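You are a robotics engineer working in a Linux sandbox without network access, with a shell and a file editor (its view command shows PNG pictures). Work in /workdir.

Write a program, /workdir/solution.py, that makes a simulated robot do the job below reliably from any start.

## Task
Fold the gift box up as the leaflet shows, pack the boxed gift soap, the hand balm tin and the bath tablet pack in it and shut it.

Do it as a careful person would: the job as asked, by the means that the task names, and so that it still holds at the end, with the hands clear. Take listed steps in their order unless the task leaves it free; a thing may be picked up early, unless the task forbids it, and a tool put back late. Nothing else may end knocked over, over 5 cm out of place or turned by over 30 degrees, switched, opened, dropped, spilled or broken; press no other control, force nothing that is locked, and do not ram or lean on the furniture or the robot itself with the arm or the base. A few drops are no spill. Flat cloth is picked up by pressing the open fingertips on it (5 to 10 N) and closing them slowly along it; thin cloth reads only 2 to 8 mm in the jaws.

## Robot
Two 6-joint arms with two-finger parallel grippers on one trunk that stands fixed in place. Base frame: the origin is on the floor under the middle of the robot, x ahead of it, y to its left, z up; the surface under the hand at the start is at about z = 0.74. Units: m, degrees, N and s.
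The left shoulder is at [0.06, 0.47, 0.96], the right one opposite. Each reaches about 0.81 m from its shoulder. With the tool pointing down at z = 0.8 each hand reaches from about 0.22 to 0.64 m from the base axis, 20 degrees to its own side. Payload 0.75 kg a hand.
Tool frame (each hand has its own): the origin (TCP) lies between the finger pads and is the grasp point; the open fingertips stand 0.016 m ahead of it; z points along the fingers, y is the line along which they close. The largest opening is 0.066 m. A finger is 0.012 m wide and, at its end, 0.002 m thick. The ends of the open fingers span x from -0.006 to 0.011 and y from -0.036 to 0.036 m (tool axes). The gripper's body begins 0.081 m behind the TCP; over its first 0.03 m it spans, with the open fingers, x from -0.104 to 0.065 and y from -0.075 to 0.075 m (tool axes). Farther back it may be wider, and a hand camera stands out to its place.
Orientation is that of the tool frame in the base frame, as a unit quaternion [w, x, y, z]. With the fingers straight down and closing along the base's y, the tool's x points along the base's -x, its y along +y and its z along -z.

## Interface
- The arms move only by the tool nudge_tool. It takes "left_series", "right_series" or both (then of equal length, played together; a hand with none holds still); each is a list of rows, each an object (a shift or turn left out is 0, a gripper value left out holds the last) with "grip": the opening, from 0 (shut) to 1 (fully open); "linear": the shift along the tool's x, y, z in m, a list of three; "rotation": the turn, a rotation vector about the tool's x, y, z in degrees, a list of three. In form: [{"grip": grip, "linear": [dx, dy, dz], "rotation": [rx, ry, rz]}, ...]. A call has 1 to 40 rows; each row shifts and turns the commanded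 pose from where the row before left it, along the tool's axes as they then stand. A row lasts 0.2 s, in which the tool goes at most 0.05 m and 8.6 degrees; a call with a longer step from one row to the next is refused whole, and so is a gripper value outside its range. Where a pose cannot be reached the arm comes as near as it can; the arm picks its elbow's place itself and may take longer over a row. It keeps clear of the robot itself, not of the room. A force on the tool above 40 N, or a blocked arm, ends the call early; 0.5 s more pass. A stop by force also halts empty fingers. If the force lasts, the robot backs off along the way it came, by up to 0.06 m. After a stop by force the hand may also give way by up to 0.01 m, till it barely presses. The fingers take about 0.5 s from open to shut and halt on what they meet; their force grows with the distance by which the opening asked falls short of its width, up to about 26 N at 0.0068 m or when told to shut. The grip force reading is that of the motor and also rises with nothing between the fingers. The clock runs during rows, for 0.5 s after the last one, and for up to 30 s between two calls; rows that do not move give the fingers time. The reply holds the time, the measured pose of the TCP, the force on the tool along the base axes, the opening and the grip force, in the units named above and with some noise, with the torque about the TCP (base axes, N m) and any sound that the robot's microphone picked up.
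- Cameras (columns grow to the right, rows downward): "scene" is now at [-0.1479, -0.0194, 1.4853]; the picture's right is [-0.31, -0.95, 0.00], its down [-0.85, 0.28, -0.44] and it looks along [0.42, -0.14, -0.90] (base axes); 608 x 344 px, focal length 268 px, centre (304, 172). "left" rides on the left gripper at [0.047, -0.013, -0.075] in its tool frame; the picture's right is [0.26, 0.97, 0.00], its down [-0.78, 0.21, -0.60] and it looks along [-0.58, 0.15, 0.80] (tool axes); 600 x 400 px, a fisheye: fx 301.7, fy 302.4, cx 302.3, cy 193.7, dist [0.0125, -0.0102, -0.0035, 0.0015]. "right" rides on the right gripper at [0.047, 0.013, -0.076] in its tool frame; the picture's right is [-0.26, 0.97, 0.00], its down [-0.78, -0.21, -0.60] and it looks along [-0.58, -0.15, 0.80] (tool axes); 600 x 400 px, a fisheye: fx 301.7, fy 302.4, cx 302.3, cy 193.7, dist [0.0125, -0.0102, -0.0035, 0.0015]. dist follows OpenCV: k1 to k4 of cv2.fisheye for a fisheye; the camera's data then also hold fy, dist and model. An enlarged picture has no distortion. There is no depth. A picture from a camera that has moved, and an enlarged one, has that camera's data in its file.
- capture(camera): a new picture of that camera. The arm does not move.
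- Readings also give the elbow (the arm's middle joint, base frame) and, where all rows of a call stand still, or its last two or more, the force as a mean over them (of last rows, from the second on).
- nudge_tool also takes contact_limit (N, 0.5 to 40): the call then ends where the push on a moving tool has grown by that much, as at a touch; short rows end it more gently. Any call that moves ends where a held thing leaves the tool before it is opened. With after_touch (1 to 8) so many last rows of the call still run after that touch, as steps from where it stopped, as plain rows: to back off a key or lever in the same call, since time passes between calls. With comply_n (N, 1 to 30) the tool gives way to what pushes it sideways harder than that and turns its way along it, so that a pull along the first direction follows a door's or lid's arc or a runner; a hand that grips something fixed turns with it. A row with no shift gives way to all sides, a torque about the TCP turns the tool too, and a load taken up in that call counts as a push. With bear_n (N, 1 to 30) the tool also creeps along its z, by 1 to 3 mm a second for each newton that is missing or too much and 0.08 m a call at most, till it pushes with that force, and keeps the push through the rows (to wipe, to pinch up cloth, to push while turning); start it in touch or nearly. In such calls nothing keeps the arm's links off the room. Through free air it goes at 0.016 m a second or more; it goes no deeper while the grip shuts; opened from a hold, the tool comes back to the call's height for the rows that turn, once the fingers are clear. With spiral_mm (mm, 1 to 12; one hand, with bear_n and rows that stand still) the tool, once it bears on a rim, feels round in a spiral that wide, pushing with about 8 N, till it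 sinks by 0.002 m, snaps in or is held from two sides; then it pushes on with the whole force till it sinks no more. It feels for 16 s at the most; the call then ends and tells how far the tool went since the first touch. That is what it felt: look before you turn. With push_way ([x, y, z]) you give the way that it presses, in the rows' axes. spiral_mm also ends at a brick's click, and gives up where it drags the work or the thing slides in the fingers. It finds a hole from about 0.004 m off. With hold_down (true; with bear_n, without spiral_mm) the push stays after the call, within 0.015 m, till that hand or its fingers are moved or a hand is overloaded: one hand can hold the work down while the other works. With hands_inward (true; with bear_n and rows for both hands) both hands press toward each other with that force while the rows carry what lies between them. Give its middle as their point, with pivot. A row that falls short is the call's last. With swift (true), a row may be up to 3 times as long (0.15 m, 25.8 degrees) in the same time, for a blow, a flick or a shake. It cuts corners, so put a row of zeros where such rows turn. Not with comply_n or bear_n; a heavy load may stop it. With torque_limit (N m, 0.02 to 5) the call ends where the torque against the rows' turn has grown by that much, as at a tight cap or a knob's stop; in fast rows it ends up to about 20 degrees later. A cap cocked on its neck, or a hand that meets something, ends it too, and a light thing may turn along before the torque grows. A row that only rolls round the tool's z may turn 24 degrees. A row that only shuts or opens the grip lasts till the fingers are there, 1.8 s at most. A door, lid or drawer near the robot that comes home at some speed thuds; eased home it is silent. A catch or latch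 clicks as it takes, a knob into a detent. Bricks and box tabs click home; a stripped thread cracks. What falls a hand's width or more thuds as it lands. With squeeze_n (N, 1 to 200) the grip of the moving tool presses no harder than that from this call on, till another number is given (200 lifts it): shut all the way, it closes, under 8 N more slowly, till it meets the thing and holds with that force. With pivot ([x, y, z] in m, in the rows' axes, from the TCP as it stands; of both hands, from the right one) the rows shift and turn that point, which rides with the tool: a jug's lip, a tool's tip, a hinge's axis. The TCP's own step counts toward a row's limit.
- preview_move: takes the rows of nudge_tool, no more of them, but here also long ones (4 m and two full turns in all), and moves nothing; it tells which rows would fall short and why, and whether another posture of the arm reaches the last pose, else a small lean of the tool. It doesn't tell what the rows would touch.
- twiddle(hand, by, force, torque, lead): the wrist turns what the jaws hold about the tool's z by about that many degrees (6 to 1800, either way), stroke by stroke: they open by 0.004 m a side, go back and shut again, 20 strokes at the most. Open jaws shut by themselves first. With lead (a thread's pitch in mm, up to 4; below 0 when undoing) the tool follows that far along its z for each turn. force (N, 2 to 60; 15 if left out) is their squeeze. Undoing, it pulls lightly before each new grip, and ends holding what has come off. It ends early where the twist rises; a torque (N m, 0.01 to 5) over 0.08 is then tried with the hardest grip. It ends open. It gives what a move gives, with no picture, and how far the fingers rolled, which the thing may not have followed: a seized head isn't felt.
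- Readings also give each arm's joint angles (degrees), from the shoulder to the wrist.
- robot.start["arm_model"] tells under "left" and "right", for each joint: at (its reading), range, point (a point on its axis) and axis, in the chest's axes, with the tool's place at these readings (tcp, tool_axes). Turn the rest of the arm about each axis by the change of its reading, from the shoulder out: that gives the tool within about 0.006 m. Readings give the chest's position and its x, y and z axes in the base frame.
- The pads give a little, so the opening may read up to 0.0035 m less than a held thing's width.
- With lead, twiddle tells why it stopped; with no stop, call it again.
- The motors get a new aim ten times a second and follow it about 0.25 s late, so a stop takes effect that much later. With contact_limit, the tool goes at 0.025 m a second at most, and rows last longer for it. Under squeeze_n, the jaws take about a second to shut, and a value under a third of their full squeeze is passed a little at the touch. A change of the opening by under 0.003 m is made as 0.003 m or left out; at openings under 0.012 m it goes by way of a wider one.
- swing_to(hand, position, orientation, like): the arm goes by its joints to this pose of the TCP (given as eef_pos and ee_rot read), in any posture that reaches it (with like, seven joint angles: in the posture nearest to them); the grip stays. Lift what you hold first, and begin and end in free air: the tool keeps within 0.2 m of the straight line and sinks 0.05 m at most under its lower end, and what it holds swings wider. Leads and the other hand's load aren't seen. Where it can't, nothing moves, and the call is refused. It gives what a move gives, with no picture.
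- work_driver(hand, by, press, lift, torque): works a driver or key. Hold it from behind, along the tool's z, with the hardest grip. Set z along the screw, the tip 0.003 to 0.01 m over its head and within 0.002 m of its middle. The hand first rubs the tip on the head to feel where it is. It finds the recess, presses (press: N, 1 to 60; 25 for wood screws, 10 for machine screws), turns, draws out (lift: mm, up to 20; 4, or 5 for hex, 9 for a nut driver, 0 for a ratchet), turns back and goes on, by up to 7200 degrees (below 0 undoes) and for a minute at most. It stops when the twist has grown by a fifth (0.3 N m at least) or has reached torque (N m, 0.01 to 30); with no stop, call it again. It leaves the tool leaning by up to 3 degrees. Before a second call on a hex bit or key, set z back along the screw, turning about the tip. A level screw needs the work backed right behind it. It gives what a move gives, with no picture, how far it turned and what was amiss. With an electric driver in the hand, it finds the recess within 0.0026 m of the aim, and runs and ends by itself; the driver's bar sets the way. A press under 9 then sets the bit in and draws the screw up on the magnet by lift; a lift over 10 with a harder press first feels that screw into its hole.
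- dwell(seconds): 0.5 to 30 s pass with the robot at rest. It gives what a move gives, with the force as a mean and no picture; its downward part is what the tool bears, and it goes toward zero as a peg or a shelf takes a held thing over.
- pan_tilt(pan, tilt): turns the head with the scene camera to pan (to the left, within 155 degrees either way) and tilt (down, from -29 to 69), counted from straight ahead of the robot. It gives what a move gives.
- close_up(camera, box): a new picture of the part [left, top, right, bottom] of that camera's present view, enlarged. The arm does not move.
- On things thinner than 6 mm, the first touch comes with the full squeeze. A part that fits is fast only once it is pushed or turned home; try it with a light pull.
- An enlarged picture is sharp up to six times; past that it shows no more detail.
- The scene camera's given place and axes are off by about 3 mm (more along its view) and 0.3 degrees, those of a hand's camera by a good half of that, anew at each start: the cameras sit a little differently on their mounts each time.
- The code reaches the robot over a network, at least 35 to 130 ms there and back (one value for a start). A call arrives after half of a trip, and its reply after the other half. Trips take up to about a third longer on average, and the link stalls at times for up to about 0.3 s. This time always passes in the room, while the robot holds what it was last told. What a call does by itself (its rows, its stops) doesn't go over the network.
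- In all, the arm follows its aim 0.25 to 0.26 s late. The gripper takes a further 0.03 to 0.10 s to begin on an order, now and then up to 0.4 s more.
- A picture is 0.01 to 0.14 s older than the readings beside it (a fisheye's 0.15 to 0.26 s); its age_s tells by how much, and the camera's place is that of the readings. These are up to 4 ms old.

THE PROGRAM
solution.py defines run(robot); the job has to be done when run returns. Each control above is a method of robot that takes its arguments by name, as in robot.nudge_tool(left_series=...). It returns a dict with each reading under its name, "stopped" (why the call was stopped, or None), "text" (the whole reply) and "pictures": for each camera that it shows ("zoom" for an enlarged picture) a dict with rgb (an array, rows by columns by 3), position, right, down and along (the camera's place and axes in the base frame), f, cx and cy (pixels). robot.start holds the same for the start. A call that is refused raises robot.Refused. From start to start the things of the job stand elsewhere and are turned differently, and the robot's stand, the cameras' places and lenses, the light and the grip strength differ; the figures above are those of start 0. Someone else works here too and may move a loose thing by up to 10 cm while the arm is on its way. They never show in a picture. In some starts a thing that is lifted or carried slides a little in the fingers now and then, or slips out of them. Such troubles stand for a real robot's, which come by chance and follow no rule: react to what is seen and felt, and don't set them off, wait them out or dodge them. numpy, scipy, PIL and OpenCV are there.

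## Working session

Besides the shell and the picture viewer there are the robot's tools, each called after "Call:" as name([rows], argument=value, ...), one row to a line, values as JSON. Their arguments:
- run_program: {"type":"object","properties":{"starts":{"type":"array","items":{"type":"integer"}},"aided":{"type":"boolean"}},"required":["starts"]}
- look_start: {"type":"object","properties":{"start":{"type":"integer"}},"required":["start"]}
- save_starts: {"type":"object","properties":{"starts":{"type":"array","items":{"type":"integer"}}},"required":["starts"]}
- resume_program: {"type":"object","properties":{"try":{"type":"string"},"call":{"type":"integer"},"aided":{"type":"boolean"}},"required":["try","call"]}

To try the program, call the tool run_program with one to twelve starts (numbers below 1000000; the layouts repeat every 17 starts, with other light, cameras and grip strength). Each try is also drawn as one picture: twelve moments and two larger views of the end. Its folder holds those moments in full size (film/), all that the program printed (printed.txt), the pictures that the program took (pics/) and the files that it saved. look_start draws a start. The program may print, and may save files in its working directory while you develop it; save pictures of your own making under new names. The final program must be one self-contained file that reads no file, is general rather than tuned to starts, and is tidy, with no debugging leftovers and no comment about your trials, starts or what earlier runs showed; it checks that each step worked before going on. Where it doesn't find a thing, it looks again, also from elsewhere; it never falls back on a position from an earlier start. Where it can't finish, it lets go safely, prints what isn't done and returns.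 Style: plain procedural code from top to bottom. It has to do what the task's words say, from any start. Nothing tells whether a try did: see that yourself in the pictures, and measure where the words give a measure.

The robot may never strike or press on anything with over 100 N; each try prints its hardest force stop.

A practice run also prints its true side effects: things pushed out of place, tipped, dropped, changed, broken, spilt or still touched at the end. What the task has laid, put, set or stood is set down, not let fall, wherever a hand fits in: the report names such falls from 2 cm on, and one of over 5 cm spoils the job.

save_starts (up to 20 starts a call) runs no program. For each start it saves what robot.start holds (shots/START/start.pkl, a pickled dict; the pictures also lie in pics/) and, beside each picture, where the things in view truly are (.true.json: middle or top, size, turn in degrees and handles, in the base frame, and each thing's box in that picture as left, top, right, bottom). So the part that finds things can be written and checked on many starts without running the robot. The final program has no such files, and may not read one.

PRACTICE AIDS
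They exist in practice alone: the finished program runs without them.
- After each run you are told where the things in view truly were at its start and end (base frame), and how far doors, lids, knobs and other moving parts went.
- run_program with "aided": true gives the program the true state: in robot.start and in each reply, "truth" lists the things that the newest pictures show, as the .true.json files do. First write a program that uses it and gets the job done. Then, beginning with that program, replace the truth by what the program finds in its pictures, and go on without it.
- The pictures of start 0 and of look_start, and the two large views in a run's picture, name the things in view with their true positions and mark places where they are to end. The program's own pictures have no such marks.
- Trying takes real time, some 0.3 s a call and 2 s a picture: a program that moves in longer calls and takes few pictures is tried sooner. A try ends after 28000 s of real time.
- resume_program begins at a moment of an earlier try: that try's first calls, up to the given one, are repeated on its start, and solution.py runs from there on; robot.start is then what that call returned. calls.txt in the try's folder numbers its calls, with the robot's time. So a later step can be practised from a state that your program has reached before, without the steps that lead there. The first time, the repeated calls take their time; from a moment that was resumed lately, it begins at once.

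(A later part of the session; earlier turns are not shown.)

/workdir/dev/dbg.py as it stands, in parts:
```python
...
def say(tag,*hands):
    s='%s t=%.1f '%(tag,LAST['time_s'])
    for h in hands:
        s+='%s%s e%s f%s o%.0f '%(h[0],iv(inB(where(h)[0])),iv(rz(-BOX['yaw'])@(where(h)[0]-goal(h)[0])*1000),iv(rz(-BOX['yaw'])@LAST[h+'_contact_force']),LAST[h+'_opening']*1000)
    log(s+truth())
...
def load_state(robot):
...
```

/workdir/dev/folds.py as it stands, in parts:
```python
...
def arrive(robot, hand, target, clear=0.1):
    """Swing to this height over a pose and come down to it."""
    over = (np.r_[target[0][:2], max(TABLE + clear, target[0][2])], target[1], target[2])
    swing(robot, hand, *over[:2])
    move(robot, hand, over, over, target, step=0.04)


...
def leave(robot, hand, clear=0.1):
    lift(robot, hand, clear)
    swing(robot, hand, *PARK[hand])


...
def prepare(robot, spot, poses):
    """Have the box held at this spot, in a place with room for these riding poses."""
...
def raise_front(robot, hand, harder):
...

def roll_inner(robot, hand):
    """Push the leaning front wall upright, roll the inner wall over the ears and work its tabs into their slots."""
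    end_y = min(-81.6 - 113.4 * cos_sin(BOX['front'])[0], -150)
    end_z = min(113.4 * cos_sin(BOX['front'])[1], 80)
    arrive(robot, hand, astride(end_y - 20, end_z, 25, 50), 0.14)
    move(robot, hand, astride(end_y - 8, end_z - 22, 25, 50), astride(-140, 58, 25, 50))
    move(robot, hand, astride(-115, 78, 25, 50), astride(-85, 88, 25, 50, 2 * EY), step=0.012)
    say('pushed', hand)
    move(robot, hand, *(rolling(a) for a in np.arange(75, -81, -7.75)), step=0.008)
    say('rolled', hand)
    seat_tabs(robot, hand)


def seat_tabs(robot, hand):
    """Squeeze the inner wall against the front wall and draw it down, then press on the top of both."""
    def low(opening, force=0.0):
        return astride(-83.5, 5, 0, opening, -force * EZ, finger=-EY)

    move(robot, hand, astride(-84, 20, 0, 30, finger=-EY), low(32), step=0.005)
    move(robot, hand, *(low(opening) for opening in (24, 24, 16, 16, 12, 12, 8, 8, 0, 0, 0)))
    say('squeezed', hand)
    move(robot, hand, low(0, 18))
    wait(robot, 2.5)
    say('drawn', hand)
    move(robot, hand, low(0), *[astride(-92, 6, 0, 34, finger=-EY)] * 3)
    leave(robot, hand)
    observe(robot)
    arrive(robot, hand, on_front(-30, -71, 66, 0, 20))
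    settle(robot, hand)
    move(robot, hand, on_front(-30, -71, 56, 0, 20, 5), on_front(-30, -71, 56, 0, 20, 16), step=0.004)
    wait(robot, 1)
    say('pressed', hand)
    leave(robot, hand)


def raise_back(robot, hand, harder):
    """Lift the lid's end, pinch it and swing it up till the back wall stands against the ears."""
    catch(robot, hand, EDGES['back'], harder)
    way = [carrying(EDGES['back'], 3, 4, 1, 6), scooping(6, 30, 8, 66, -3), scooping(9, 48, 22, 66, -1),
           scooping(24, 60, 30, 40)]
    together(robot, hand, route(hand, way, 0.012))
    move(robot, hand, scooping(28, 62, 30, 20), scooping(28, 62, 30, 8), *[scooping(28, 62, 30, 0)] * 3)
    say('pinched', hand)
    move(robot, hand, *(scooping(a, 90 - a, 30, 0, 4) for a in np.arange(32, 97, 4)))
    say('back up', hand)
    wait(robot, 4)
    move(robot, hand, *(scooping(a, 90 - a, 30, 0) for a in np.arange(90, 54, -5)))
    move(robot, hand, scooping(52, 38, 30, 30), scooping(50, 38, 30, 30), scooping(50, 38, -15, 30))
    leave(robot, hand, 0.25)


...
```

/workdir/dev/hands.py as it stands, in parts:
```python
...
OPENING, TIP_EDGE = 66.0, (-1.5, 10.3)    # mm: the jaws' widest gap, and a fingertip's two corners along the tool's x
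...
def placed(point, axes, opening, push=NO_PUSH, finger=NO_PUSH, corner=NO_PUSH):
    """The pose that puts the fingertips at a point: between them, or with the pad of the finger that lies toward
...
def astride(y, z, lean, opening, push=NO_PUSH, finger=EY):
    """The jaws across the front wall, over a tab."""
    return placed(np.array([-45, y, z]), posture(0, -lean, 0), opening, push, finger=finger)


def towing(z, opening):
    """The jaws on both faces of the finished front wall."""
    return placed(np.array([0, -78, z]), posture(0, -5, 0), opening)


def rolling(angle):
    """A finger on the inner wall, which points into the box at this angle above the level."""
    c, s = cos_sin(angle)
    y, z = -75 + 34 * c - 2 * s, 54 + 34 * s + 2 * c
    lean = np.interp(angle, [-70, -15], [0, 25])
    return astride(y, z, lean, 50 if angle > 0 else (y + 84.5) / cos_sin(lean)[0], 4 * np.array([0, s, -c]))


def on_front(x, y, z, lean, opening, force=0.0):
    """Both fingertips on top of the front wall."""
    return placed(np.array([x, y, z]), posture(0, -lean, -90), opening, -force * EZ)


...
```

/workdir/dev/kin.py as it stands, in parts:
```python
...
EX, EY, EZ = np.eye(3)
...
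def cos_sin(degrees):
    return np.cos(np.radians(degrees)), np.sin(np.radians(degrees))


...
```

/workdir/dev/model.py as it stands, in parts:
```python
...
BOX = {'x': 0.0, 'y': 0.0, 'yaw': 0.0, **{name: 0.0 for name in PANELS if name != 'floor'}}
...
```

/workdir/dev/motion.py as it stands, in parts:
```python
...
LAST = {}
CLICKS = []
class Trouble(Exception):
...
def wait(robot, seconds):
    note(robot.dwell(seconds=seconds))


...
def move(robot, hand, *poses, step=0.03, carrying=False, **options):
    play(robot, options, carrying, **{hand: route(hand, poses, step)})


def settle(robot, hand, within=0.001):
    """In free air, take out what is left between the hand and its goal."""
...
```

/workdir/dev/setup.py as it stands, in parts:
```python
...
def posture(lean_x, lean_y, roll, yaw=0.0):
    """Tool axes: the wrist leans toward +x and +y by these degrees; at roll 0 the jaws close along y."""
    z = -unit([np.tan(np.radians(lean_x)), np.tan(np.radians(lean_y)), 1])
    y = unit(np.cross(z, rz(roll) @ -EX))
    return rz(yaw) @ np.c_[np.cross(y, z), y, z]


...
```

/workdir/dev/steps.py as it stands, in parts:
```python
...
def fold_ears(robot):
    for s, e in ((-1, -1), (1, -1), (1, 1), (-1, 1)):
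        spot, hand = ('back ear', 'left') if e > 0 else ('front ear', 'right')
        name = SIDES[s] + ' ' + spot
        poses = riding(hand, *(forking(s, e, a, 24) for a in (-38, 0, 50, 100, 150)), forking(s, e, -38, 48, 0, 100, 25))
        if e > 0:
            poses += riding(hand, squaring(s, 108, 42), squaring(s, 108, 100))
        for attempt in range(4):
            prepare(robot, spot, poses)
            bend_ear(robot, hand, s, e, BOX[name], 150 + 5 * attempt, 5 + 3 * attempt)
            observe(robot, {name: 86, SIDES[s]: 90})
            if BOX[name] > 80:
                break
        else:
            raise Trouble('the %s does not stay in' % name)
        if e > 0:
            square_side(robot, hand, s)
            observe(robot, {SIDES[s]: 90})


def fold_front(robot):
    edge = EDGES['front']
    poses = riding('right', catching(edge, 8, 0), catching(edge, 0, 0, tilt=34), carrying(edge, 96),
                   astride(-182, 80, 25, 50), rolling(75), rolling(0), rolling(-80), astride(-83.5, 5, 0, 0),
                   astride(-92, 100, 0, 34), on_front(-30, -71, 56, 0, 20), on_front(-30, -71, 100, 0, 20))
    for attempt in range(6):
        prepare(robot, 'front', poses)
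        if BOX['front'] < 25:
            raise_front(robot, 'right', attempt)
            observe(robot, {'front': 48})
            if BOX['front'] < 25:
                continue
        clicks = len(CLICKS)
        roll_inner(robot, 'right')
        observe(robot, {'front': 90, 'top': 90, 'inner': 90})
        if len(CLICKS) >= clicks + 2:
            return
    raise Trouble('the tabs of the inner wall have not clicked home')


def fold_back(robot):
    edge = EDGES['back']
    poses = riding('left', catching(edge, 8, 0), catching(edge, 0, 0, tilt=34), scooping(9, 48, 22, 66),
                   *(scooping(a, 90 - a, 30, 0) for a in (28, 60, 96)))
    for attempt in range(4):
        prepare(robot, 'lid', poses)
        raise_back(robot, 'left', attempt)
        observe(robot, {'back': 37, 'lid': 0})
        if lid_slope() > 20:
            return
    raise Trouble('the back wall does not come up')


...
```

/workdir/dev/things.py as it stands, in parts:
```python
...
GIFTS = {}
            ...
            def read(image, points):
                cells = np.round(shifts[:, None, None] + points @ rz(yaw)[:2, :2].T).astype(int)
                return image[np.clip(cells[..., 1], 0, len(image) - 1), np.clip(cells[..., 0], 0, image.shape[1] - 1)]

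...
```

```bash
cd /workdir && cat > dev/lg <<'EOF'
#!/bin/bash
# lg RUN START [from-regex] [to-regex]
f=runs/$1_start$2/out.txt
sed -n "/${3:-====}/,/${4:-NEVERMATCH}/p" $f | grep -v "^GIFTS\|^plan [0-9]* t=\|^folding\|^bending\|^raising\|^packing\|^shutting\|^clearing" | sed 's/ t0\b//; s/ | moved ([-]\?[01],[-]\?[01],[-]\?[01])//; s/ t=\([0-9]*\)\.[0-9]/ \1/' | grep -v "^OBS [0-9]* *$" | cut -c1-190
EOF
chmod +x dev/lg; echo "## 0"; dev/lg 057 0 "==== shutting"; for s in 3 7 14; do echo "## $s"; dev/lg 057 $s "==== shutting"; done; echo "## 11"; dev/lg 057 11 "==== folding the ears"
```

```text
## 0
==== shutting the lid 778.4
pushed 795 l(2,-16,140) e(2,0,0) f(-7,11,0) o50 r(-1,-82,53) e(-1,-2,-2) f(-2,-5,15) o50 D=49
OBS 803 box=331,-19,1 y-8 D=60 B=90 rb=90 lb=90
blocked 810 l(0,85,43) e(0,0,1) f(-6,4,3) o50 r(5,-54,113) e(0,0,0) f(0,1,3) o39 P=78 D=62
entered 815 l(1,84,42) e(1,-2,1) f(-4,4,3) o50 r(4,-55,75) e(0,2,2) f(1,2,3) o30 box=331,-20,1 y-8 P=114 D=76
pressed 819 l(0,83,41) e(0,-3,0) f(-5,4,3) o50 r(4,-80,49) e(0,-1,-5) f(0,-1,3) o46 box=331,-21,1 y-8 P=88 D=92
OBS 830  | moved (0,-2,0)
==== end 830.0
## 3
==== shutting the lid 895.5
pushed 912 l(1,-17,140) e(1,-1,0) f(-8,11,0) o50 r(-1,-78,57) e(-1,2,2) f(-3,-3,15) o50 D=48
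OBS 919 D=60 B=90 lb=90 rb=90
blocked 927 l(-1,85,42) e(-1,-1,1) f(-6,5,3) o50 r(5,-53,114) e(1,0,-1) f(1,1,3) o39 P=81 D=61
entered 931 l(0,84,42) e(0,-2,1) f(-6,5,2) o50 r(4,-53,75) e(-1,4,3) f(0,1,3) o31 P=120 D=74
  !! stopped in row 8 (right hand): the force on the tool passed its limit at 40 N (the readings are from after the stop); the commanded pose is now the measured one
TROUBLE stopped in row 8 (right hand): the force on the tool passed its limit at 40 N (the readings are from after the stop); the commanded pose is now the measured one
## 7
==== shutting the lid 977.9
pushed 994 l(3,-10,157) e(3,6,17) f(-15,24,15) o51 r(-1,-83,57) e(-1,-4,2) f(-6,-19,25) o51 box=331,-17,5 y-8 t3 D=40 lf=91 rf=91 lw=71 L=89
OBS 1002 box=332,-50,1 y-6 B=90 lw=60 lb=90 rb=90 | moved (1,-33,1)
blocked 1009 l(0,87,42) e(0,1,1) f(-5,6,2) o50 r(4,-26,156) e(0,0,0) f(3,7,1) o39 P=81
entered 1015 l(-2,83,42) e(-2,-3,1) f(-4,6,2) o50 r(4,-54,77) e(0,3,5) f(2,1,5) o30 box=331,-50,1 y-6 P=122 T=79 I=100 lb=95 rb=95 D=74 rf=90 lf=90
  !! stopped in row 8 (right hand): the force on the tool passed its limit at 40 N (the readings are from after the stop); the commanded pose is now the measured one
TROUBLE stopped in row 8 (right hand): the force on the tool passed its limit at 40 N (the readings are from after the stop); the commanded pose is now the measured one
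## 14
==== shutting the lid 1196.1
pushed 1214 l(2,-15,141) e(2,1,1) f(-5,7,1) o50 r(0,-79,56) e(0,1,1) f(-2,-4,13) o50 D=48 rf=91 L=89 B=90
OBS 1221 box=333,-21,1 y-8 D=56 lb=90 rb=90 | moved (-1,-4,0)
blocked 1229 l(1,86,41) e(1,0,0) f(-6,5,2) o50 r(3,-49,122) e(-1,0,-1) f(1,0,3) o39 P=82 D=57 rf=90
entered 1233 l(0,84,41) e(0,-2,0) f(-5,6,2) o50 r(4,-54,76) e(0,3,3) f(2,1,3) o30 P=124 D=73
  !! stopped in row 8 (right hand): the force on the tool passed its limit at 40 N (the readings are from after the stop); the commanded pose is now the measured one
TROUBLE stopped in row 8 (right hand): the force on the tool passed its limit at 40 N (the readings are from after the stop); the commanded pose is now the measured one
## 11
==== folding the ears 279.1
plan 3 -> 21 at [420.  10.   0.] 280 
OBS 290 box=423,64,1 y-11
slid 306 l(-21,48,3) e(-6,-4,0) f(-1,-3,8) o66 r(30,-167,0) e(2,-7,-2) f(5,0,6) o66 box=419,17,1 y-1
OBS 316 box=419,17,2 y-1 | moved (0,5,-1)
ear bent 333 r(-69,-32,34) e(-1,1,1) f(-6,-10,1) o13 box=419,17,1 y-1 lf=147 L=81
OBS 345 lf=86
plan -100 -> 22 at [330.   0. -12.] 345 
slid 370 l(-105,90,3) e(-3,1,1) f(7,0,8) o66 r(-101,-130,1) e(-4,-2,-1) f(-1,1,6) o66 box=331,3,1 y-1
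OBS 380 box=331,3,2 y-1 | moved (12,1,-1)
OBS 385 box=331,2,1 y-1
ear bent 396 r(73,-40,34) e(1,0,1) f(-6,-9,1) o13 box=334,2,2 y1 rf=144 R=82 rb=-34
OBS 408 box=334,2,1 y1 rf=84 | moved (3,0,2)
plan -5 -> 22 at [330.  80.   0.] 408 
OBS 419 box=335,1,1 y1
slid 432 l(31,211,3) e(0,4,0) f(2,0,5) o66 r(-1,-8,1) e(0,0,-1) f(-2,-9,13) o66 box=349,91,1 y-7
OBS 442 box=349,92,2 y-7 | moved (0,-10,1)
ear bent 459 l(73,39,33) e(1,-1,0) f(-7,6,1) o14 box=349,91,2 y-7 rb=146 R=77
OBS 471 R=79 rb=85
square 476 l(66,25,41) e(0,0,-3) f(13,-8,-4) o41 box=349,92,2 y-7 R=92
plan -1 -> 22 at [400.  70.   0.] 480 
OBS 491 box=349,91,2 y-7
OBS 496 box=349,91,1 y-7
slid 499 l(40,95,3) e(2,0,0) f(-7,5,13) o66 r(67,-125,0) e(1,-3,-2) f(-10,-5,13) o66 box=396,73,1 y-1
OBS 509 box=396,73,2 y-1 | moved (-3,1,-1)
ear bent 526 l(-68,32,33) e(0,-1,0) f(-5,7,1) o13 box=396,73,2 y-1 t1 lb=146 L=76 B=-1
OBS 538 box=396,73,2 y-1 lb=85
square 542 l(-66,26,46) e(1,0,1) f(-7,7,2) o41 L=92 B=-0
==== folding the front wall 546.4
OBS 557 box=396,73,1 y-1
nipped -2.6 565 r(-45,-163,3) e(1,0,2) f(-5,-11,6) o66 
rolled 567 r(-53,-162,7) e(1,-1,-1) f(-8,-14,4) o66 box=396,73,1 y-2 T=1 F=3
wall up 571 r(-54,-40,103) e(1,0,2) f(-5,-12,1) o66 R=88 I=7 T=8 lf=90 rf=90 F=89 L=89
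OBS 576 rf=85 F=42 lf=86 T=1 I=1
pushed 583 r(-41,-107,78) e(-1,1,1) f(-2,-5,1) o50 I=3 T=4 lf=89 F=88 rf=89
rolled 588 r(-39,-74,26) e(1,2,5) f(1,6,1) o19 T=97 I=63 F=89 R=90 L=90
squeezed 593 r(-36,-73,12) e(4,10,7) f(8,16,-2) o19 box=396,74,1 y-2 I=84 T=83
drawn 598 r(-37,-74,12) e(4,9,7) f(7,15,12) o15 I=95 T=75
OBS 603 box=396,73,1 y-2 I=104 T=70
pressed 613 r(-30,-76,54) e(0,-1,-2) f(3,6,18) o20 I=67 T=54 F=51
OBS 618 rf=88 I=61 lf=88
pushed 624 r(-43,-104,80) e(-3,4,2) f(-5,-6,3) o50 
  !! stopped in row 17 (right hand): the force on the tool passed its limit at 40 N (the readings are from after the stop); the commanded pose is now the measured one
TROUBLE stopped in row 17 (right hand): the force on the tool passed its limit at 40 N (the readings are from after the stop); the commanded pose is now the measured one
```

```bash
cd /workdir && echo "## 7"; dev/lg 057 7 "==== raising" "==== packing"; echo "## 14";  dev/lg 057 14 "==== bending the wings" "==== packing"; echo "## 3"; dev/lg 057 3 "==== bending the wings" "==== packing"; for s in 0 3 7 14; do grep -h "squeezed\|drawn" runs/057_start$s/out.txt | cut -c1-120; done
```

```text
## 7
==== raising the back wall 574.3
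plan -24 -> 11 at [340. -20.   0.] 575 
OBS 587 box=386,32,2 y3
towed 594 r(6,-79,30) e(2,-1,0) f(6,6,-4) o9 box=342,-17,5 y0 t2 I=89 B=-2
OBS 599 box=341,-18,2 y0 B=0 | moved (3,1,0)
OBS 606 box=341,-17,1 y0
nipped -1.1 613 l(-2,311,4) e(0,7,0) f(-9,14,17) o66 
rolled 615 l(-9,298,5) e(2,0,1) f(-6,9,2) o66 D=1
pinched 621 l(-5,279,104) e(1,2,0) f(1,4,3) o2 box=342,-17,1 y0 P=-2 D=13
back up 625 l(-2,61,225) e(4,2,4) f(-5,13,-3) o2 B=87 lb=89 D=10
OBS 636 lb=86 rb=85 B=36 D=-0
==== bending the wings 636.0
plan -22 -> 14 at [290. 130.  -4.] 637 
OBS 648 box=342,-18,1 y0 P=-0
towed 657 r(4,-78,29) e(0,0,-1) f(-5,-12,1) o9 box=290,132,6 y-4 t1 I=90
OBS 662 box=290,133,1 y-4 B=34 T=89 | moved (2,2,0)
wing bent 680 l(61,199,117) e(0,-5,2) f(6,-3,0) o2 rw=128 D=4
OBS 691 B=36
pushed 697 l(89,202,129) e(27,3,14) f(33,0,0) o39 box=290,138,3 y-1 t1 rw=72 D=-11 lb=87
crimped 698 l(70,210,117) e(19,6,9) f(13,2,8) o18 box=288,138,1 y5 rw=62 lb=85 P=1 D=23
OBS 708 box=287,139,1 y5 lb=86 | moved (-3,6,9)
plan 11 -> 22 at [310.  70.   0.] 708 
OBS 717 box=290,137,1 y0 B=33 | moved (3,-2,-5)
towed 724 r(3,-78,29) e(-2,0,-1) f(4,10,-2) o9 box=307,74,5 y0 t2 rb=84 lb=84 B=29
OBS 729 box=307,74,1 y0 D=7 lw=-45 rw=69 B=28 | moved (-1,3,0)
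OBS 736 box=308,76,1 y1 | moved (1,2,1)
pushed 742 l(68,212,102) e(6,2,1) f(9,1,-3) o40 box=307,76,1 y1 rw=124
crimped 743 l(59,218,94) e(8,1,2) f(6,0,4) o7 rw=172
plan -8 -> 22 at [350.  50.  -4.] 756 
towed 773 r(5,-79,28) e(1,-1,-2) f(6,10,-4) o9 box=351,51,7 y-4 t2 I=92
OBS 778 box=351,51,1 y-4 rw=100 | moved (3,0,0)
OBS 785 box=351,54,1 y-4 T=88 | moved (0,3,0)
wing bent 800 l(-68,212,109) e(-2,0,0) f(-10,3,2) o2 lw=128 D=15
OBS 811 box=352,54,1 y-4 B=31
pushed 817 l(-58,194,116) e(-5,2,-3) f(-12,8,3) o40 box=362,48,1 y-11 lw=87 D=16
crimped 818 l(-46,198,110) e(-4,-1,-3) f(-12,3,3) o14 box=363,47,1 y-12 lw=109 D=10
OBS 828 B=26 D=7 | moved (11,-7,-8)
==== bending the flap 828.2
plan -2 -> 22 at [350.  40.   0.] 829 
OBS 837 box=362,47,1 y-12
towed 843 r(4,-78,28) e(-1,0,-2) f(6,9,-3) o9 box=350,42,3 y0 t1
OBS 848 box=350,42,1 y0 lw=73 | moved (2,1,0)
OBS 855 box=350,43,1 y0 B=27
flap bent 865 l(5,260,60) e(1,-5,1) f(-4,5,3) o2 P=133
OBS 876 B=20 P=77
==== packing the gifts 876.8
## 14
==== bending the wings 929.5
plan 12 -> 18 at [360.  70.  -8.] 930 box=386,39,1 y0
towed 949 r(4,-76,29) e(0,2,-1) f(-5,-11,1) o9 box=361,71,5 y-7 t1 B=35
OBS 954 box=361,71,1 y-7 B=34 | moved (0,3,1)
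OBS 960 box=361,72,1 y-7 T=86
wing bent 971 l(62,202,116) e(1,-3,2) f(10,-3,-3) o2 box=360,73,1 y-6 rw=128 D=4
OBS 983 B=37
pushed 990 l(71,204,118) e(8,6,2) f(12,3,-2) o44 box=354,78,1 y-2 rw=76 D=-5
crimped 991 l(60,211,114) e(10,8,4) f(10,3,4) o44 box=352,80,1 y0 rw=77 D=2
OBS 1001 D=-0 | moved (-8,7,6)
pushed 1007 l(68,205,111) e(6,3,0) f(10,0,-4) o40 rw=125
crimped 1008 l(58,211,104) e(7,2,1) f(6,-1,2) o8 box=351,80,1 y1 rw=171 D=-1
wing bent 1032 l(-65,203,120) e(1,-2,1) f(-6,1,1) o2 box=351,81,1 y1 lw=126 D=4
OBS 1044 D=-2
pushed 1050 l(-58,204,107) e(-4,-2,-1) f(-9,0,1) o40 box=352,81,1 y0 lw=122 D=-1
crimped 1052 l(-44,209,101) e(-2,-1,0) f(-7,-2,4) o14 lw=163 D=-3
OBS 1062 B=36 D=-1
==== bending the flap 1062.2
flap bent 1073 l(5,261,67) e(1,-2,1) f(-5,4,3) o2 P=133 D=-0 rw=98 lw=95 lb=84
OBS 1085 rb=83 B=28 P=77
==== packing the gifts 1085.2
## 3
==== bending the wings 609.8
wing bent 620 l(62,184,130) e(1,0,0) f(7,-4,-2) o0 box=405,69,1 y-2 D=-0
OBS 631 rb=86
wing bent 642 l(64,198,122) e(3,0,2) f(11,-4,-3) o2 box=404,69,1 y-2 rw=128 D=3
OBS 653 B=38
pushed 659 l(71,203,120) e(8,7,2) f(12,2,-1) o43 box=399,73,1 y2 rw=74 D=-2
crimped 660 l(62,209,116) e(11,7,5) f(8,1,5) o42 box=396,75,1 y4 D=2
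OBS 670  | moved (-8,6,6)
plan 11 -> 22 at [370.  30.   0.] 670 
OBS 679 box=397,76,1 y4
towed 685 r(5,-77,29) e(0,1,-1) f(6,9,-3) o9 box=380,30,5 y-1 t3 B=36
OBS 689 box=380,30,1 y-1 D=-1 B=34 | moved (3,3,-1)
OBS 695 box=381,32,1 y-1 | moved (1,2,0)
pushed 701 l(67,212,103) e(4,2,1) f(9,-1,0) o41 box=381,32,1 y0 rw=122
crimped 703 l(54,217,94) e(3,1,1) f(1,-1,3) o10 rw=168
OBS 715 B=33
wing bent 726 l(-66,213,111) e(0,-1,2) f(-7,2,2) o2 lw=127 D=4
OBS 737 B=36
pushed 743 l(-51,200,115) e(3,1,1) f(-5,1,0) o40 lw=73 D=-1
crimped 745 l(-39,205,108) e(3,0,1) f(-5,1,3) o14 
OBS 755 B=39
pushed 761 l(-56,199,114) e(-2,-2,0) f(-7,1,2) o41 box=381,32,1 y-1 lw=121
crimped 762 l(-42,206,106) e(0,-2,1) f(-5,-1,0) o10 box=381,32,1 y0 lw=170
OBS 775 B=38
==== bending the flap 775.1
flap bent 786 l(3,261,67) e(-1,-2,1) f(-6,6,3) o2 box=381,32,1 y-1 P=133 rw=100 lw=101
OBS 797 rb=85 B=28
==== packing the gifts 797.5
squeezed t=502.7 r(-37,-77,10) e(3,6,5) f(5,12,-3) o8 F=90 I=110 T=71
drawn t=507.5 r(-37,-78,10) e(3,5,5) f(3,6,10) o8 I=108 T=72
squeezed t=545.1 r(-37,-78,10) e(3,5,5) f(6,14,0) o8 box=405,72,1 y-2 t0 F=90 I=110 T=71
drawn t=549.5 r(-37,-78,10) e(4,5,5) f(7,14,11) o9 I=103 T=77
squeezed t=550.6 r(-36,-79,10) e(5,4,5) f(7,9,0) o8 box=386,34,1 y3 t0 F=90 I=109 T=71
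drawn t=555.1 r(-36,-80,10) e(5,3,5) f(4,5,11) o8 box=386,33,1 y3 t0 I=108 T=72
squeezed t=629.9 r(-37,-79,12) e(4,4,7) f(4,7,3) o8 F=90 I=109 T=71
drawn t=634.5 r(-37,-80,12) e(4,3,7) f(2,4,15) o8 I=108 T=72
squeezed t=671.6 r(-40,-79,2) e(1,4,-3) f(10,18,-1) o8 box=400,71,1 y-2 t0 I=110
drawn t=676.2 r(-40,-79,2) e(1,4,-3) f(5,11,5) o8 box=399,71,1 y-2 t0
squeezed t=713.4 r(-39,-79,3) e(2,4,-2) f(8,16,-1) o8 I=110
drawn t=718.0 r(-39,-79,3) e(2,4,-2) f(8,13,8) o8 box=399,70,1 y-2 t0
squeezed t=755.8 r(-38,-79,2) e(2,4,-3) f(11,19,-2) o8 I=110 T=70
drawn t=760.3 r(-38,-79,3) e(3,4,-2) f(6,12,6) o8 box=399,70,1 y-2 t0
squeezed t=797.7 r(-40,-79,2) e(0,4,-3) f(6,13,-2) o8 I=110
drawn t=802.2 r(-40,-79,3) e(0,4,-2) f(0,3,8) o8 
squeezed t=839.8 r(-39,-79,6) e(2,4,1) f(8,15,-10) o8 box=399,69,3 y-2 t1 I=106 T=74 B=1
drawn t=844.4 r(-41,-83,4) e(0,0,-1) f(1,-1,2) o8 box=397,65,2 y-2 t0 I=105 T=76 B=0
```

```bash
cd /workdir && for s in 0 3 7 11 14; do echo "## $s"; dev/lg 057 $s "==== folding the sides" "==== folding the ears" | grep -v "^plan\|^===="; done
```

```text
## 0
OBS 104 box=377,85,1 y24
nipped 0.2 112 l(106,55,5) e(-1,1,1) f(15,-3,-3) o66 box=376,85,1 y24
rolled 115 l(103,49,11) e(-3,3,0) f(14,-1,-2) o66 box=375,85,1 y25 R=7
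bent 141 l(15,48,26) e(1,1,-3) f(2,1,4) o66 box=373,85,1 y26 rb=-62 R=156 rf=-65
OBS 146 R=94 rf=-37 rb=-35 | moved (-4,0,2)
OBS 159 box=373,86,1 y26
slid 173 l(77,48,3) e(-3,-4,1) f(-9,6,14) o66 r(-39,-135,4) e(0,-6,1) f(-1,-2,10) o66 box=408,59,2 y-2
OBS 183 box=408,58,2 y-2 | moved (-1,-5,6)
OBS 189 box=408,58,1 y-2
nipped -0.4 196 l(-108,36,5) e(2,-1,1) f(-12,3,7) o66 box=409,59,1 y-2
rolled 199 l(-102,47,6) e(3,0,1) f(-13,10,4) o66 box=411,59,1 y-3 L=6
bent 214 l(-10,44,25) e(3,-2,1) f(-6,3,10) o66 box=412,60,1 y-4 L=155 lb=-59 lf=-59
OBS 220 L=92 lf=-32 lb=-32 | moved (4,2,-2)
## 3
OBS 86 box=390,151,1 y-1
slid 94 l(-27,71,3) e(-2,-2,0) f(6,1,4) o66 r(-24,-146,3) e(-2,-1,1) f(6,10,10) o66 box=369,119,1 y-1
OBS 103 box=368,118,2 y-1
OBS 109 box=368,118,1 y-1
nipped -1.5 117 l(107,54,3) e(-1,-1,1) f(18,-3,-2) o66 
rolled 119 l(102,49,9) e(-4,3,0) f(16,-1,-1) o66 box=365,119,1 y0 R=7
bent 142 l(14,46,28) e(0,0,-1) f(3,0,1) o66 box=364,120,1 y1 rb=-58 R=154 rf=-59
OBS 146 R=93 rf=-36 rb=-35 | moved (-4,2,2)
OBS 160 box=365,120,1 y1
slid 172 l(68,42,2) e(2,0,-1) f(-8,7,12) o66 r(34,-177,3) e(2,-5,0) f(2,2,8) o66 box=415,62,1 y-7
OBS 181 box=415,62,2 y-7 | moved (-2,5,1)
OBS 187 box=415,62,1 y-7
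nipped -1.8 194 l(-108,37,4) e(2,0,1) f(-12,5,8) o66 box=416,62,1 y-7
rolled 196 l(-103,47,5) e(2,1,1) f(-14,10,5) o66 box=417,62,1 y-8 L=7
bent 212 l(-12,47,25) e(2,1,1) f(-7,5,10) o66 box=420,63,1 y-9 L=151 lb=-46 lf=-46
OBS 217 L=90 lf=-23 lb=-23 | moved (5,1,-2)
## 7
slid 97 l(-39,61,3) e(-1,-1,0) f(6,2,4) o66 r(-6,-155,4) e(1,-2,2) f(2,10,11) o66 box=314,123,1 y-1
OBS 106 box=313,122,2 y-1 | moved (5,1,-1)
OBS 115 box=313,120,1 y-2 | moved (0,-2,-1)
slid 122 l(-11,110,3) e(0,1,1) f(10,0,6) o66 r(-2,-107,4) e(-1,3,2) f(1,-9,16) o66 box=309,122,1 y0
OBS 131 box=309,123,2 y0 | moved (1,2,0)
OBS 138 box=309,123,1 y0
nipped -1.1 145 l(106,55,4) e(-1,1,1) f(14,0,0) o66 box=308,123,1 y0
rolled 148 l(103,49,9) e(-2,3,0) f(16,-1,-3) o66 box=307,123,1 y1 R=7
bent 172 l(16,47,27) e(1,1,-2) f(2,0,2) o66 box=305,125,1 y2 rb=-61 R=155 rf=-62
OBS 177 R=93 rf=-37 rb=-34 | moved (-4,2,2)
slid 201 l(82,40,3) e(3,1,0) f(-6,6,11) o66 r(102,-174,4) e(-1,3,2) f(-11,-1,16) o66 box=391,70,1 y8
OBS 210 box=391,70,2 y8 | moved (-7,9,0)
OBS 217 box=391,70,1 y8
nipped 0.1 224 l(-109,37,5) e(0,0,1) f(-10,8,4) o66 
rolled 226 l(-103,47,7) e(2,1,1) f(-13,14,6) o66 box=393,70,1 y7 L=6
bent 241 l(-11,45,25) e(2,-2,1) f(-6,4,10) o66 box=395,71,1 y6 L=154 lb=-55 lf=-55
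OBS 246 L=91 lf=-29 lb=-29 | moved (4,1,-2)
## 11
OBS 122 box=441,173,1 y11
slid 126 l(-31,-41,3) e(0,0,0) f(-1,9,11) o66 box=449,39,1 y13
OBS 132 box=449,39,2 y13 | moved (10,17,2)
OBS 146 box=449,39,1 y13
slid 150 l(-47,207,3) e(-2,2,1) f(4,-6,7) o66 r(-97,-9,1) e(-3,-1,-1) f(8,0,7) o66 box=375,105,2 y2
OBS 160  | moved (16,-17,2)
OBS 166 box=375,105,1 y2
nipped -1.0 174 l(106,55,4) e(-2,1,2) f(13,1,-2) o66 box=374,106,1 y3
rolled 177 l(103,49,9) e(-3,3,0) f(17,-1,-2) o66 box=373,106,1 y3 R=7
bent 202 l(15,46,27) e(1,0,-2) f(2,-1,2) o66 box=371,107,1 y4 rb=-61 R=154 rf=-61
OBS 206 R=94 rf=-38 rb=-36 | moved (-4,2,2)
OBS 220 box=372,107,1 y4
slid 233 l(73,54,2) e(1,-1,0) f(-11,7,15) o66 r(13,-158,1) e(-1,-4,-2) f(3,-4,6) o66 box=418,64,1 y-8
OBS 242 box=418,64,2 y-8 | moved (-1,2,4)
OBS 249 box=418,64,1 y-8
nipped -0.3 256 l(-109,35,5) e(1,-2,1) f(-12,3,7) o66 
rolled 258 l(-101,48,7) e(3,1,1) f(-16,10,5) o66 box=421,64,1 y-10 L=7
bent 273 l(-11,44,24) e(2,-2,0) f(-8,3,9) o66 box=422,64,1 y-11 L=154 lb=-56 lf=-57
OBS 279 L=91 lf=-30 lb=-30 | moved (4,0,-3)
## 14
slid 144 l(132,0,2) e(3,1,0) f(-10,6,14) o66 box=355,84,1 y-21
OBS 150 box=355,83,2 y-21 | moved (-6,5,-3)
OBS 163 box=355,83,1 y-21
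slid 165 l(-54,122,3) e(-1,2,0) f(9,-1,6) o66 r(8,-84,3) e(-2,4,1) f(-4,-9,14) o66 box=348,108,1 y-8
OBS 175 box=348,108,2 y-8 | moved (7,0,-4)
OBS 181 box=348,108,1 y-8
nipped -1.9 189 l(107,55,3) e(0,1,1) f(20,-3,0) o66 box=347,109,1 y-7
rolled 192 l(103,51,9) e(-3,5,0) f(19,0,-3) o66 box=346,110,1 y-6 R=7
bent 217 l(16,47,27) e(2,1,-2) f(3,1,2) o66 box=345,111,1 y-6 rb=-60 R=154 rf=-61
OBS 222 R=94 rf=-38 rb=-36 | moved (-3,3,2)
OBS 235 box=345,112,1 y-6
slid 245 l(69,63,2) e(2,5,0) f(-9,7,12) o66 r(73,-155,3) e(-1,3,1) f(-10,-1,16) o66 box=406,67,1 y-3
OBS 254 box=407,66,2 y-3 | moved (-4,8,1)
OBS 260 box=407,67,1 y-3
nipped -0.8 268 l(-107,38,5) e(2,1,1) f(-13,8,5) o66 
rolled 270 l(-101,49,6) e(3,2,1) f(-14,12,3) o66 box=408,67,1 y-4 L=6
bent 286 l(-9,46,25) e(4,-1,1) f(-6,2,10) o66 box=410,68,1 y-5 L=153 lb=-54 lf=-54
OBS 292 L=91 lf=-28 lb=-28 | moved (3,1,-2)
```

```bash
cd /workdir && dev/lg 057 14 "==== folding the front" "==== raising" | cut -c1-150; for s in 0 3 7; do grep -h -B1 "^pressed" runs/057_start$s/out.txt | head -2 | cut -c1-150; done
```

```text
==== folding the front wall 581.5
OBS 593 box=398,71,1 y-2 B=0
nipped -0.2 600 r(-45,-166,4) e(0,-3,0) f(-5,-15,7) o66 box=399,71,1 y-2
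rolled 603 r(-52,-163,10) e(2,-2,-1) f(-9,-16,4) o66 T=1 F=2
wall up 607 r(-55,-41,104) e(0,-1,3) f(-5,-14,-1) o66 R=89 I=6 T=7 lf=90 rf=90 L=90 F=90
OBS 612 rf=86 F=42 lf=88 T=1 I=1
pushed 619 r(-41,-108,78) e(0,0,0) f(-5,-8,0) o50 I=3 T=4 lf=90 F=89 rf=90
rolled 624 r(-39,-75,27) e(2,1,6) f(7,16,2) o19 T=97 I=63 R=90
squeezed 629 r(-37,-79,12) e(4,4,7) f(4,7,3) o8 F=90 I=109 T=71
drawn 634 r(-37,-80,12) e(4,3,7) f(2,4,15) o8 I=108 T=72
OBS 640 T=70
pressed 650 r(-31,-77,57) e(-1,-1,1) f(-2,-6,20) o20 
pushed 661 r(-43,-105,79) e(-2,4,2) f(-6,-8,2) o50 
rolled 667 r(-37,-82,19) e(4,-6,-2) f(0,4,-3) o18 
squeezed 671 r(-40,-79,2) e(1,4,-3) f(10,18,-1) o8 box=400,71,1 y-2 I=110
drawn 676 r(-40,-79,2) e(1,4,-3) f(5,11,5) o8 box=399,71,1 y-2
OBS 682 I=109
pressed 692 r(-29,-75,57) e(1,0,1) f(-2,-4,20) o20 
OBS 696 box=400,70,1 y-2
pushed 703 r(-43,-104,80) e(-2,4,3) f(-5,-7,1) o50 
rolled 708 r(-36,-81,19) e(5,-5,-2) f(3,6,-2) o18 
squeezed 713 r(-39,-79,3) e(2,4,-2) f(8,16,-1) o8 I=110
drawn 718 r(-39,-79,3) e(2,4,-2) f(8,13,8) o8 box=399,70,1 y-2
OBS 724 I=109
pressed 734 r(-29,-78,57) e(1,-2,1) f(-1,-4,19) o20 box=400,70,1 y-2
pushed 745 r(-43,-105,78) e(-2,3,0) f(-5,-8,2) o50 
rolled 751 r(-35,-81,20) e(5,-5,-1) f(5,9,-2) o17 
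squeezed 755 r(-38,-79,2) e(2,4,-3) f(11,19,-2) o8 I=110 T=70
drawn 760 r(-38,-79,3) e(3,4,-2) f(6,12,6) o8 box=399,70,1 y-2
OBS 766 box=399,69,1 y-2 T=70
pressed 776 r(-30,-75,57) e(0,1,1) f(-3,-6,22) o20 I=108
pushed 787 r(-44,-104,78) e(-3,4,1) f(-5,-7,1) o50 
rolled 793 r(-37,-81,19) e(3,-5,-2) f(7,12,-2) o18 
squeezed 797 r(-40,-79,2) e(0,4,-3) f(6,13,-2) o8 I=110
drawn 802 r(-40,-79,3) e(0,4,-2) f(0,3,8) o8 
OBS 808 I=109
pressed 818 r(-28,-76,57) e(2,0,1) f(-1,-3,18) o20 
pushed 828 r(-43,-105,79) e(-3,3,2) f(-5,-7,1) o50 
rolled 834 r(-36,-82,20) e(5,-6,-1) f(4,8,-4) o18 
  !! stopped in row 6 (right hand): the held thing left the tool; the commanded pose is now the measured one
squeezed 839 r(-39,-79,6) e(2,4,1) f(8,15,-10) o8 box=399,69,3 y-2 t1 I=106 T=74 B=1
drawn 844 r(-41,-83,4) e(0,0,-1) f(1,-1,2) o8 box=397,65,2 y-2 I=105 T=76 B=0
OBS 850 box=396,69,2 y-2 I=103 | moved (-3,0,0)
  !! heard: click, click
pressed 861 r(-31,-77,55) e(-1,-1,-1) f(-4,-7,16) o20 T=88 I=91
OBS 865 box=396,68,2 y-2
==== raising the back wall 865.4
  !! heard: click, click
pressed t=523.4 r(-31,-75,56) e(-1,0,0) f(2,4,17) o20 T=88 I=91
  !! heard: click, click
pressed t=564.7 r(-30,-76,55) e(0,-1,-1) f(-3,-1,16) o20 T=88 I=91
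  !! heard: click, click
pressed t=570.0 r(-30,-76,56) e(0,-1,0) f(-4,-3,20) o20 T=91 I=88
```

```bash
cd /workdir && python3 - <<'EOF'
def sub(f,a,b,n=1):
    s=open(f).read(); assert s.count(a)>=1,(f,a); open(f,'w').write(s.replace(a,b) if n==0 else s.replace(a,b,n))
s=open('dev/folds.py').read()
a,b=s.index('def roll_inner'),s.index('def raise_back')
s=s[:a]+'''def roll_inner(robot, hand):
    """Push the leaning front wall upright and roll the inner wall over the ears."""
    end_y = min(-81.6 - 113.4 * cos_sin(BOX['front'])[0], -150)
    end_z = min(113.4 * cos_sin(BOX['front'])[1], 80)
    arrive(robot, hand, astride(end_y - 20, end_z, 25, 50), 0.14)
    move(robot, hand, astride(end_y - 8, end_z - 22, 25, 50), astride(-140, 58, 25, 50))
    move(robot, hand, astride(-115, 78, 25, 50), astride(-85, 88, 25, 50, 2 * EY), step=0.012)
    say('pushed', hand)
    move(robot, hand, *(rolling(a) for a in np.arange(75, -81, -7.75)), step=0.008)
    say('rolled', hand)


def roll_again(robot, hand):
    """The same for a wall that is rolled already and has sprung open."""
    arrive(robot, hand, astride(-140, 32, 35, OPENING, finger=-EY), 0.13)
    move(robot, hand, astride(-84, 36, 35, OPENING, finger=-EY), step=0.012)
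    say('pushed', hand)
    move(robot, hand, *(rolling(a) for a in np.arange(-10, -81, -7.75)), step=0.008)
    say('rolled', hand)


def seat_tabs(robot, hand):
    """Squeeze the inner wall against the front wall, then stroke it down so that its tabs find their slots;
    returns whether the two walls came together."""
    def low(opening, force=0.0):
        return astride(-83.5, 9, 0, opening, -force * EZ, finger=-EY)

    move(robot, hand, astride(-84, 20, 0, 30, finger=-EY), low(32), step=0.005)
    for _ in range(5):
        move(robot, hand, *(low(opening) for opening in (24, 24, 16, 16, 12, 12, 8, 8, 0, 0, 0)))
        say('squeezed', hand)
        together = LAST[hand + '_opening'] < 0.0105
        if together:
            move(robot, hand, low(0, 22), squeeze_n=7)
            wait(robot, 1.5)
            say('drawn', hand)
            break
    move(robot, hand, *[astride(-92, 9, 0, 34, -6 * EZ, finger=-EY)] * 3, squeeze_n=200)
    say('opened', hand)
    leave(robot, hand)
    return together


def press_tabs(robot, hand, force):
    arrive(robot, hand, on_front(-30, -71, 66, 0, 20))
    settle(robot, hand)
    move(robot, hand, on_front(-30, -71, 56, 0, 20, 5), on_front(-30, -71, 56, 0, 20, force), step=0.004)
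    wait(robot, 1)
    say('pressed', hand)
    leave(robot, hand)


'''+s[b:]
open('dev/folds.py','w').write(s)
sub('dev/hands.py',"placed(np.array([0, -78, z]), posture(0, -5, 0), opening)","placed(np.array([0, -78, z]), posture(0, 0, 0), opening)")
s=open('dev/steps.py').read()
a,b=s.index("    for attempt in range(6):\n        prepare(robot, 'front'"),s.index('def fold_back')
s=s[:a]+'''    for attempt in range(4):
        prepare(robot, 'front', poses)
        raise_front(robot, 'right', attempt)
        observe(robot, {'front': 43})
        if BOX['front'] > 25:
            break
    else:
        raise Trouble('the front wall does not come up')
    clicks = len(CLICKS)
    for attempt in range(6):
        (roll_again if attempt else roll_inner)(robot, 'right')
        together = seat_tabs(robot, 'right')
        observe(robot, {'front': 90, 'top': 76, 'inner': 103})
        if together and BOX['front'] > 80 and len(CLICKS) < clicks + 2:
            press_tabs(robot, 'right', min(16 + 2 * attempt, 24))
        if len(CLICKS) >= clicks + 2:
            observe(robot, {'front': 90, 'top': 90, 'inner': 90})
            return
    raise Trouble('the tabs of the inner wall have not clicked home')


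'''+s[b:]
open('dev/steps.py','w').write(s)
EOF
cat > dev/x_t.py <<'EOF'
def run(robot):
    load_state(robot)
    seat_tabs(robot,'right'); observe(robot); press_tabs(robot,'right',16); observe(robot)
EOF
./mk x_t run=057_start14 t=624.5; grep "^rolled" runs/057_start14/out.txt | sed -n 4p;  grep "^rolled" runs/057_start11/out.txt | sed -n 4p
```

```text
  NEAR before squeezed {'hands': '-4(-11,-8,106)'}
dry ok: calls 14 drags None time 23 cpu 0
resume 057_start14 call [('380', 's')] 624.8
rolled t=624.8 r(-39,-75,27) e(2,1,6) f(7,16,2) o19 T=97 I=63 R=90
rolled t=588.9 r(-39,-74,26) e(1,2,5) f(1,6,1) o19 T=97 I=63 F=89 R=90 L=90
```

Call:
resume_program(try="057_start14", call=380, aided=true)

```text
start 14: the program ran to its end; ended at 657 s after 19 calls; force stops 0; side effects: gift is still touched; picture: runs/058_start14/film.png
truly, at the start (base frame, m): gift box middle [0.271, 0.22, 0.741], turned -18.0 degrees; boxed gift soap middle [0.319, -0.089, 0.751], turned 72.0 degrees; gift box inside top [0.271, 0.222, 0.743], turned -18.0 degrees; hand balm tin middle [0.544, -0.024, 0.75], turned 69.0 degrees; bath tablet pack middle [0.462, 0.086, 0.75], turned 164.0 degrees; gift box right back ear middle [0.412, 0.288, 0.741], turned to 0.0 degrees (shut 90.0, open 0.0); gift box back wall middle [0.304, 0.323, 0.741], turned to -0.0 degrees (shut 90.0, open 0.0); gift box right lid wing middle [0.435, 0.393, 0.741], turned to 0.0 degrees (shut 90.0, open 0.0); gift box right side middle [0.378, 0.185, 0.741], turned to -0.0 degrees (shut 90.0, open 0.0); gift box lid middle [0.336, 0.421, 0.741], turned to 0.0 degrees (shut 90.0, open 0.0); gift box inner wall middle [0.219, 0.061, 0.741], turned to -0.0 degrees (shut 90.0, open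 0.0); gift box right front ear middle [0.345, 0.083, 0.741], turned to -0.0 degrees (shut 90.0, open 0.0); gift box wall top middle [0.228, 0.089, 0.741], turned to -0.0 degrees (shut 90.0, open 0.0); gift box front wall middle [0.237, 0.117, 0.741], turned to -0.0 degrees (shut 90.0, open 0.0); gift box left back ear middle [0.197, 0.358, 0.741], turned to 0.0 degrees (shut 90.0, open 0.0); gift box left lid wing middle [0.24, 0.456, 0.741], turned to 0.0 degrees (shut 90.0, open 0.0)
truly, at the end (base frame, m): gift box middle [0.399, 0.07, 0.741], turned -2.0 degrees; boxed gift soap middle [0.308, -0.254, 0.751], turned 72.0 degrees; gift box inside top [0.399, 0.072, 0.743], turned -2.0 degrees; hand balm tin middle [0.451, -0.227, 0.75], turned 69.0 degrees; bath tablet pack middle [0.388, -0.332, 0.75], turned 163.0 degrees; gift box right side middle [0.486, 0.067, 0.768], turned to 90.0 degrees (shut 90.0, open 0.0); gift box right back ear middle [0.46, 0.15, 0.768], turned to 82.6 degrees (shut 90.0, open 0.0); gift box back wall middle [0.403, 0.178, 0.741], turned to 0.0 degrees (shut 90.0, open 0.0); gift box inner wall middle [0.397, -0.004, 0.768], turned to 88.6 degrees (shut 90.0, open 0.0); gift box left back ear middle [0.345, 0.153, 0.768], turned to 84.2 degrees (shut 90.0, open 0.0); gift box right front ear middle [0.454, -0.01, 0.768], turned to 89.6 degrees (shut 90.0, open 0.0); gift box front wall middle [0.396, -0.012, 0.768], turned to 89.5 degrees (shut 90.0, open 0.0); gift box wall top middle [0.396, -0.008, 0.794], turned to 90.6 degrees (shut 90.0, open 0.0); gift box left side middle [0.313, 0.073, 0.768], turned to 90.2 degrees (shut 90.0, open 0.0); gift box left front ear middle [0.339, -0.006, 0.768], turned to 89.6 degrees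 (shut 90.0, open 0.0); gift box lid middle [0.407, 0.281, 0.741], turned to -0.0 degrees (shut 90.0, open 0.0)
truly, parts that move: gift box right back ear turns from 90 (shut) to 0 (open) degrees: 0 at the start, -64.8 to 142.3 on the way, 82.6 at the end; gift box back wall turns from 90 (shut) to 0 (open) degrees: -0 at the start, -0.9 to 1 on the way, 0 at the end; gift box right lid wing turns from 90 (shut) to 0 (open) degrees: 0 at the start, 0 to 0.1 on the way, 0.1 at the end; gift box right side turns from 90 (shut) to 0 (open) degrees: -0 at the start, -0 to 157.8 on the way, 90 at the end; gift box lid turns from 90 (shut) to 0 (open) degrees: 0 at the start, 0 to 0.1 on the way, -0 at the end; gift box inner wall turns from 90 (shut) to 0 (open) degrees: -0 at the start, -0 to 109.4 on the way, 88.6 at the end; gift box right front ear turns from 90 (shut) to 0 (open) degrees: -0 at the start, -68.4 to 145.9 on the way, 89.6 at the end; gift box wall top turns from 90 (shut) to 0 (open) degrees: -0 at the start, -0 to 96.7 on the way, 90.6 at the end
```

```bash
cd /workdir && cat $(ls -dt runs/* | head -1)/out.txt | cut -c1-170; ./mk x_t run=057_start11 t=588.9
```

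```text
squeezed t=629.3 r(-36,-75,15) e(4,8,6) f(9,16,-1) o17 I=88 T=80 R=90
squeezed t=632.1 r(-38,-79,14) e(2,4,5) f(2,5,1) o8 I=109 F=90 T=71
  !! heard: click, click
drawn t=636.4 r(-41,-80,7) e(0,3,-2) f(5,10,9) o9 box=399,70,1 y-2 t0 I=100 T=81
opened t=638.2 r(-40,-79,2) e(1,-5,-7) f(-6,-10,6) o34 I=98
OBS t=642.4  | moved (0,-1,0)
pressed t=652.5 r(-30,-76,55) e(0,0,-1) f(1,2,20) o20 T=90 I=89
OBS t=657.0  | moved (0,0,0)
dry ok: calls 14 drags None time 23 cpu 0
resume 057_start11 call [('364', 's')] 588.9
```

Call:
resume_program(try="057_start11", call=364, aided=true)

```text
start 11: the program ran to its end; ended at 623 s after 20 calls; force stops 0; side effects: gift is still touched; picture: runs/059_start11/film.png
truly, at the start (base frame, m): gift box middle [0.44, 0.174, 0.741], turned 11.0 degrees; boxed gift soap middle [0.36, -0.038, 0.751], turned -94.0 degrees; gift box inside top [0.44, 0.176, 0.743], turned 11.0 degrees; hand balm tin middle [0.536, -0.076, 0.75], turned -75.0 degrees; bath tablet pack middle [0.525, -0.152, 0.75], turned -16.0 degrees; gift box back wall middle [0.419, 0.28, 0.741], turned to -0.0 degrees (shut 90.0, open 0.0); gift box left back ear middle [0.309, 0.258, 0.741], turned to 0.0 degrees (shut 90.0, open 0.0); gift box left side middle [0.329, 0.152, 0.741], turned to -0.0 degrees (shut 90.0, open 0.0); gift box right back ear middle [0.53, 0.301, 0.741], turned to 0.0 degrees (shut 90.0, open 0.0); gift box lid middle [0.4, 0.381, 0.741], turned to 0.0 degrees (shut 90.0, open 0.0); gift box right side middle [0.551, 0.195, 0.741], turned to -0.0 degrees (shut 90.0, open 0.0); gift box left lid wing middle [0.299, 0.365, 0.741], turned to 0.0 degrees (shut 90.0, open 0.0); gift box front wall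 middle [0.46, 0.068, 0.741], turned to -0.0 degrees (shut 90.0, open 0.0); gift box right lid wing middle [0.5, 0.404, 0.741], turned to 0.0 degrees (shut 90.0, open 0.0); gift box left front ear middle [0.349, 0.047, 0.741], turned to -0.0 degrees (shut 90.0, open 0.0); gift box wall top middle [0.466, 0.038, 0.741], turned to -0.0 degrees (shut 90.0, open 0.0)
truly, at the end (base frame, m): gift box middle [0.395, 0.073, 0.741], turned -2.0 degrees; boxed gift soap middle [0.335, -0.286, 0.751], turned -94.0 degrees; gift box inside top [0.395, 0.074, 0.743], turned -2.0 degrees; hand balm tin middle [0.491, -0.368, 0.75], turned -76.0 degrees; bath tablet pack middle [0.451, -0.248, 0.75], turned -16.0 degrees; gift box right side middle [0.482, 0.07, 0.768], turned to 90.0 degrees (shut 90.0, open 0.0); gift box right back ear middle [0.455, 0.152, 0.768], turned to 84.8 degrees (shut 90.0, open 0.0); gift box back wall middle [0.398, 0.181, 0.741], turned to 0.0 degrees (shut 90.0, open 0.0); gift box inner wall middle [0.393, -0.002, 0.768], turned to 90.2 degrees (shut 90.0, open 0.0); gift box front wall middle [0.393, -0.009, 0.768], turned to 89.5 degrees (shut 90.0, open 0.0); gift box left back ear middle [0.34, 0.155, 0.768], turned to 84.8 degrees (shut 90.0, open 0.0); gift box wall top middle [0.393, -0.006, 0.795], turned to 89.0 degrees (shut 90.0, open 0.0); gift box left side middle [0.309, 0.075, 0.768], turned to 90.0 degrees (shut 90.0, open 0.0); gift box left front ear middle [0.336, -0.004, 0.768], turned to 89.6 degrees (shut 90.0, open 0.0); gift box lid middle [0.402, 0.284, 0.741], turned to -0.0 degrees (shut 90.0, open 0.0); gift box right lid wing middle [0.504, 0.284, 0.742], turned to 0.1 degrees (shut 90.0, open 0.0)
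truly, parts that move: gift box back wall turns from 90 (shut) to 0 (open) degrees: -0 at the start, -0.9 to 0.1 on the way, 0 at the end; gift box left back ear turns from 90 (shut) to 0 (open) degrees: 0 at the start, -56.5 to 145.8 on the way, 84.8 at the end; gift box left side turns from 90 (shut) to 0 (open) degrees: -0 at the start, -0 to 154.1 on the way, 90 at the end; gift box right back ear turns from 90 (shut) to 0 (open) degrees: 0 at the start, -64.8 to 145.8 on the way, 84.8 at the end; gift box lid turns from 90 (shut) to 0 (open) degrees: 0 at the start, 0 to 0.1 on the way, -0 at the end; gift box right side turns from 90 (shut) to 0 (open) degrees: -0 at the start, -0 to 157.9 on the way, 90 at the end; gift box left lid wing turns from 90 (shut) to 0 (open) degrees: 0 at the start, 0 to 0.1 on the way, 0.1 at the end; gift box front wall turns from 90 (shut) to 0 (open) degrees: -0 at the start, -0 to 90.5 on the way, 89.5 at the end
```

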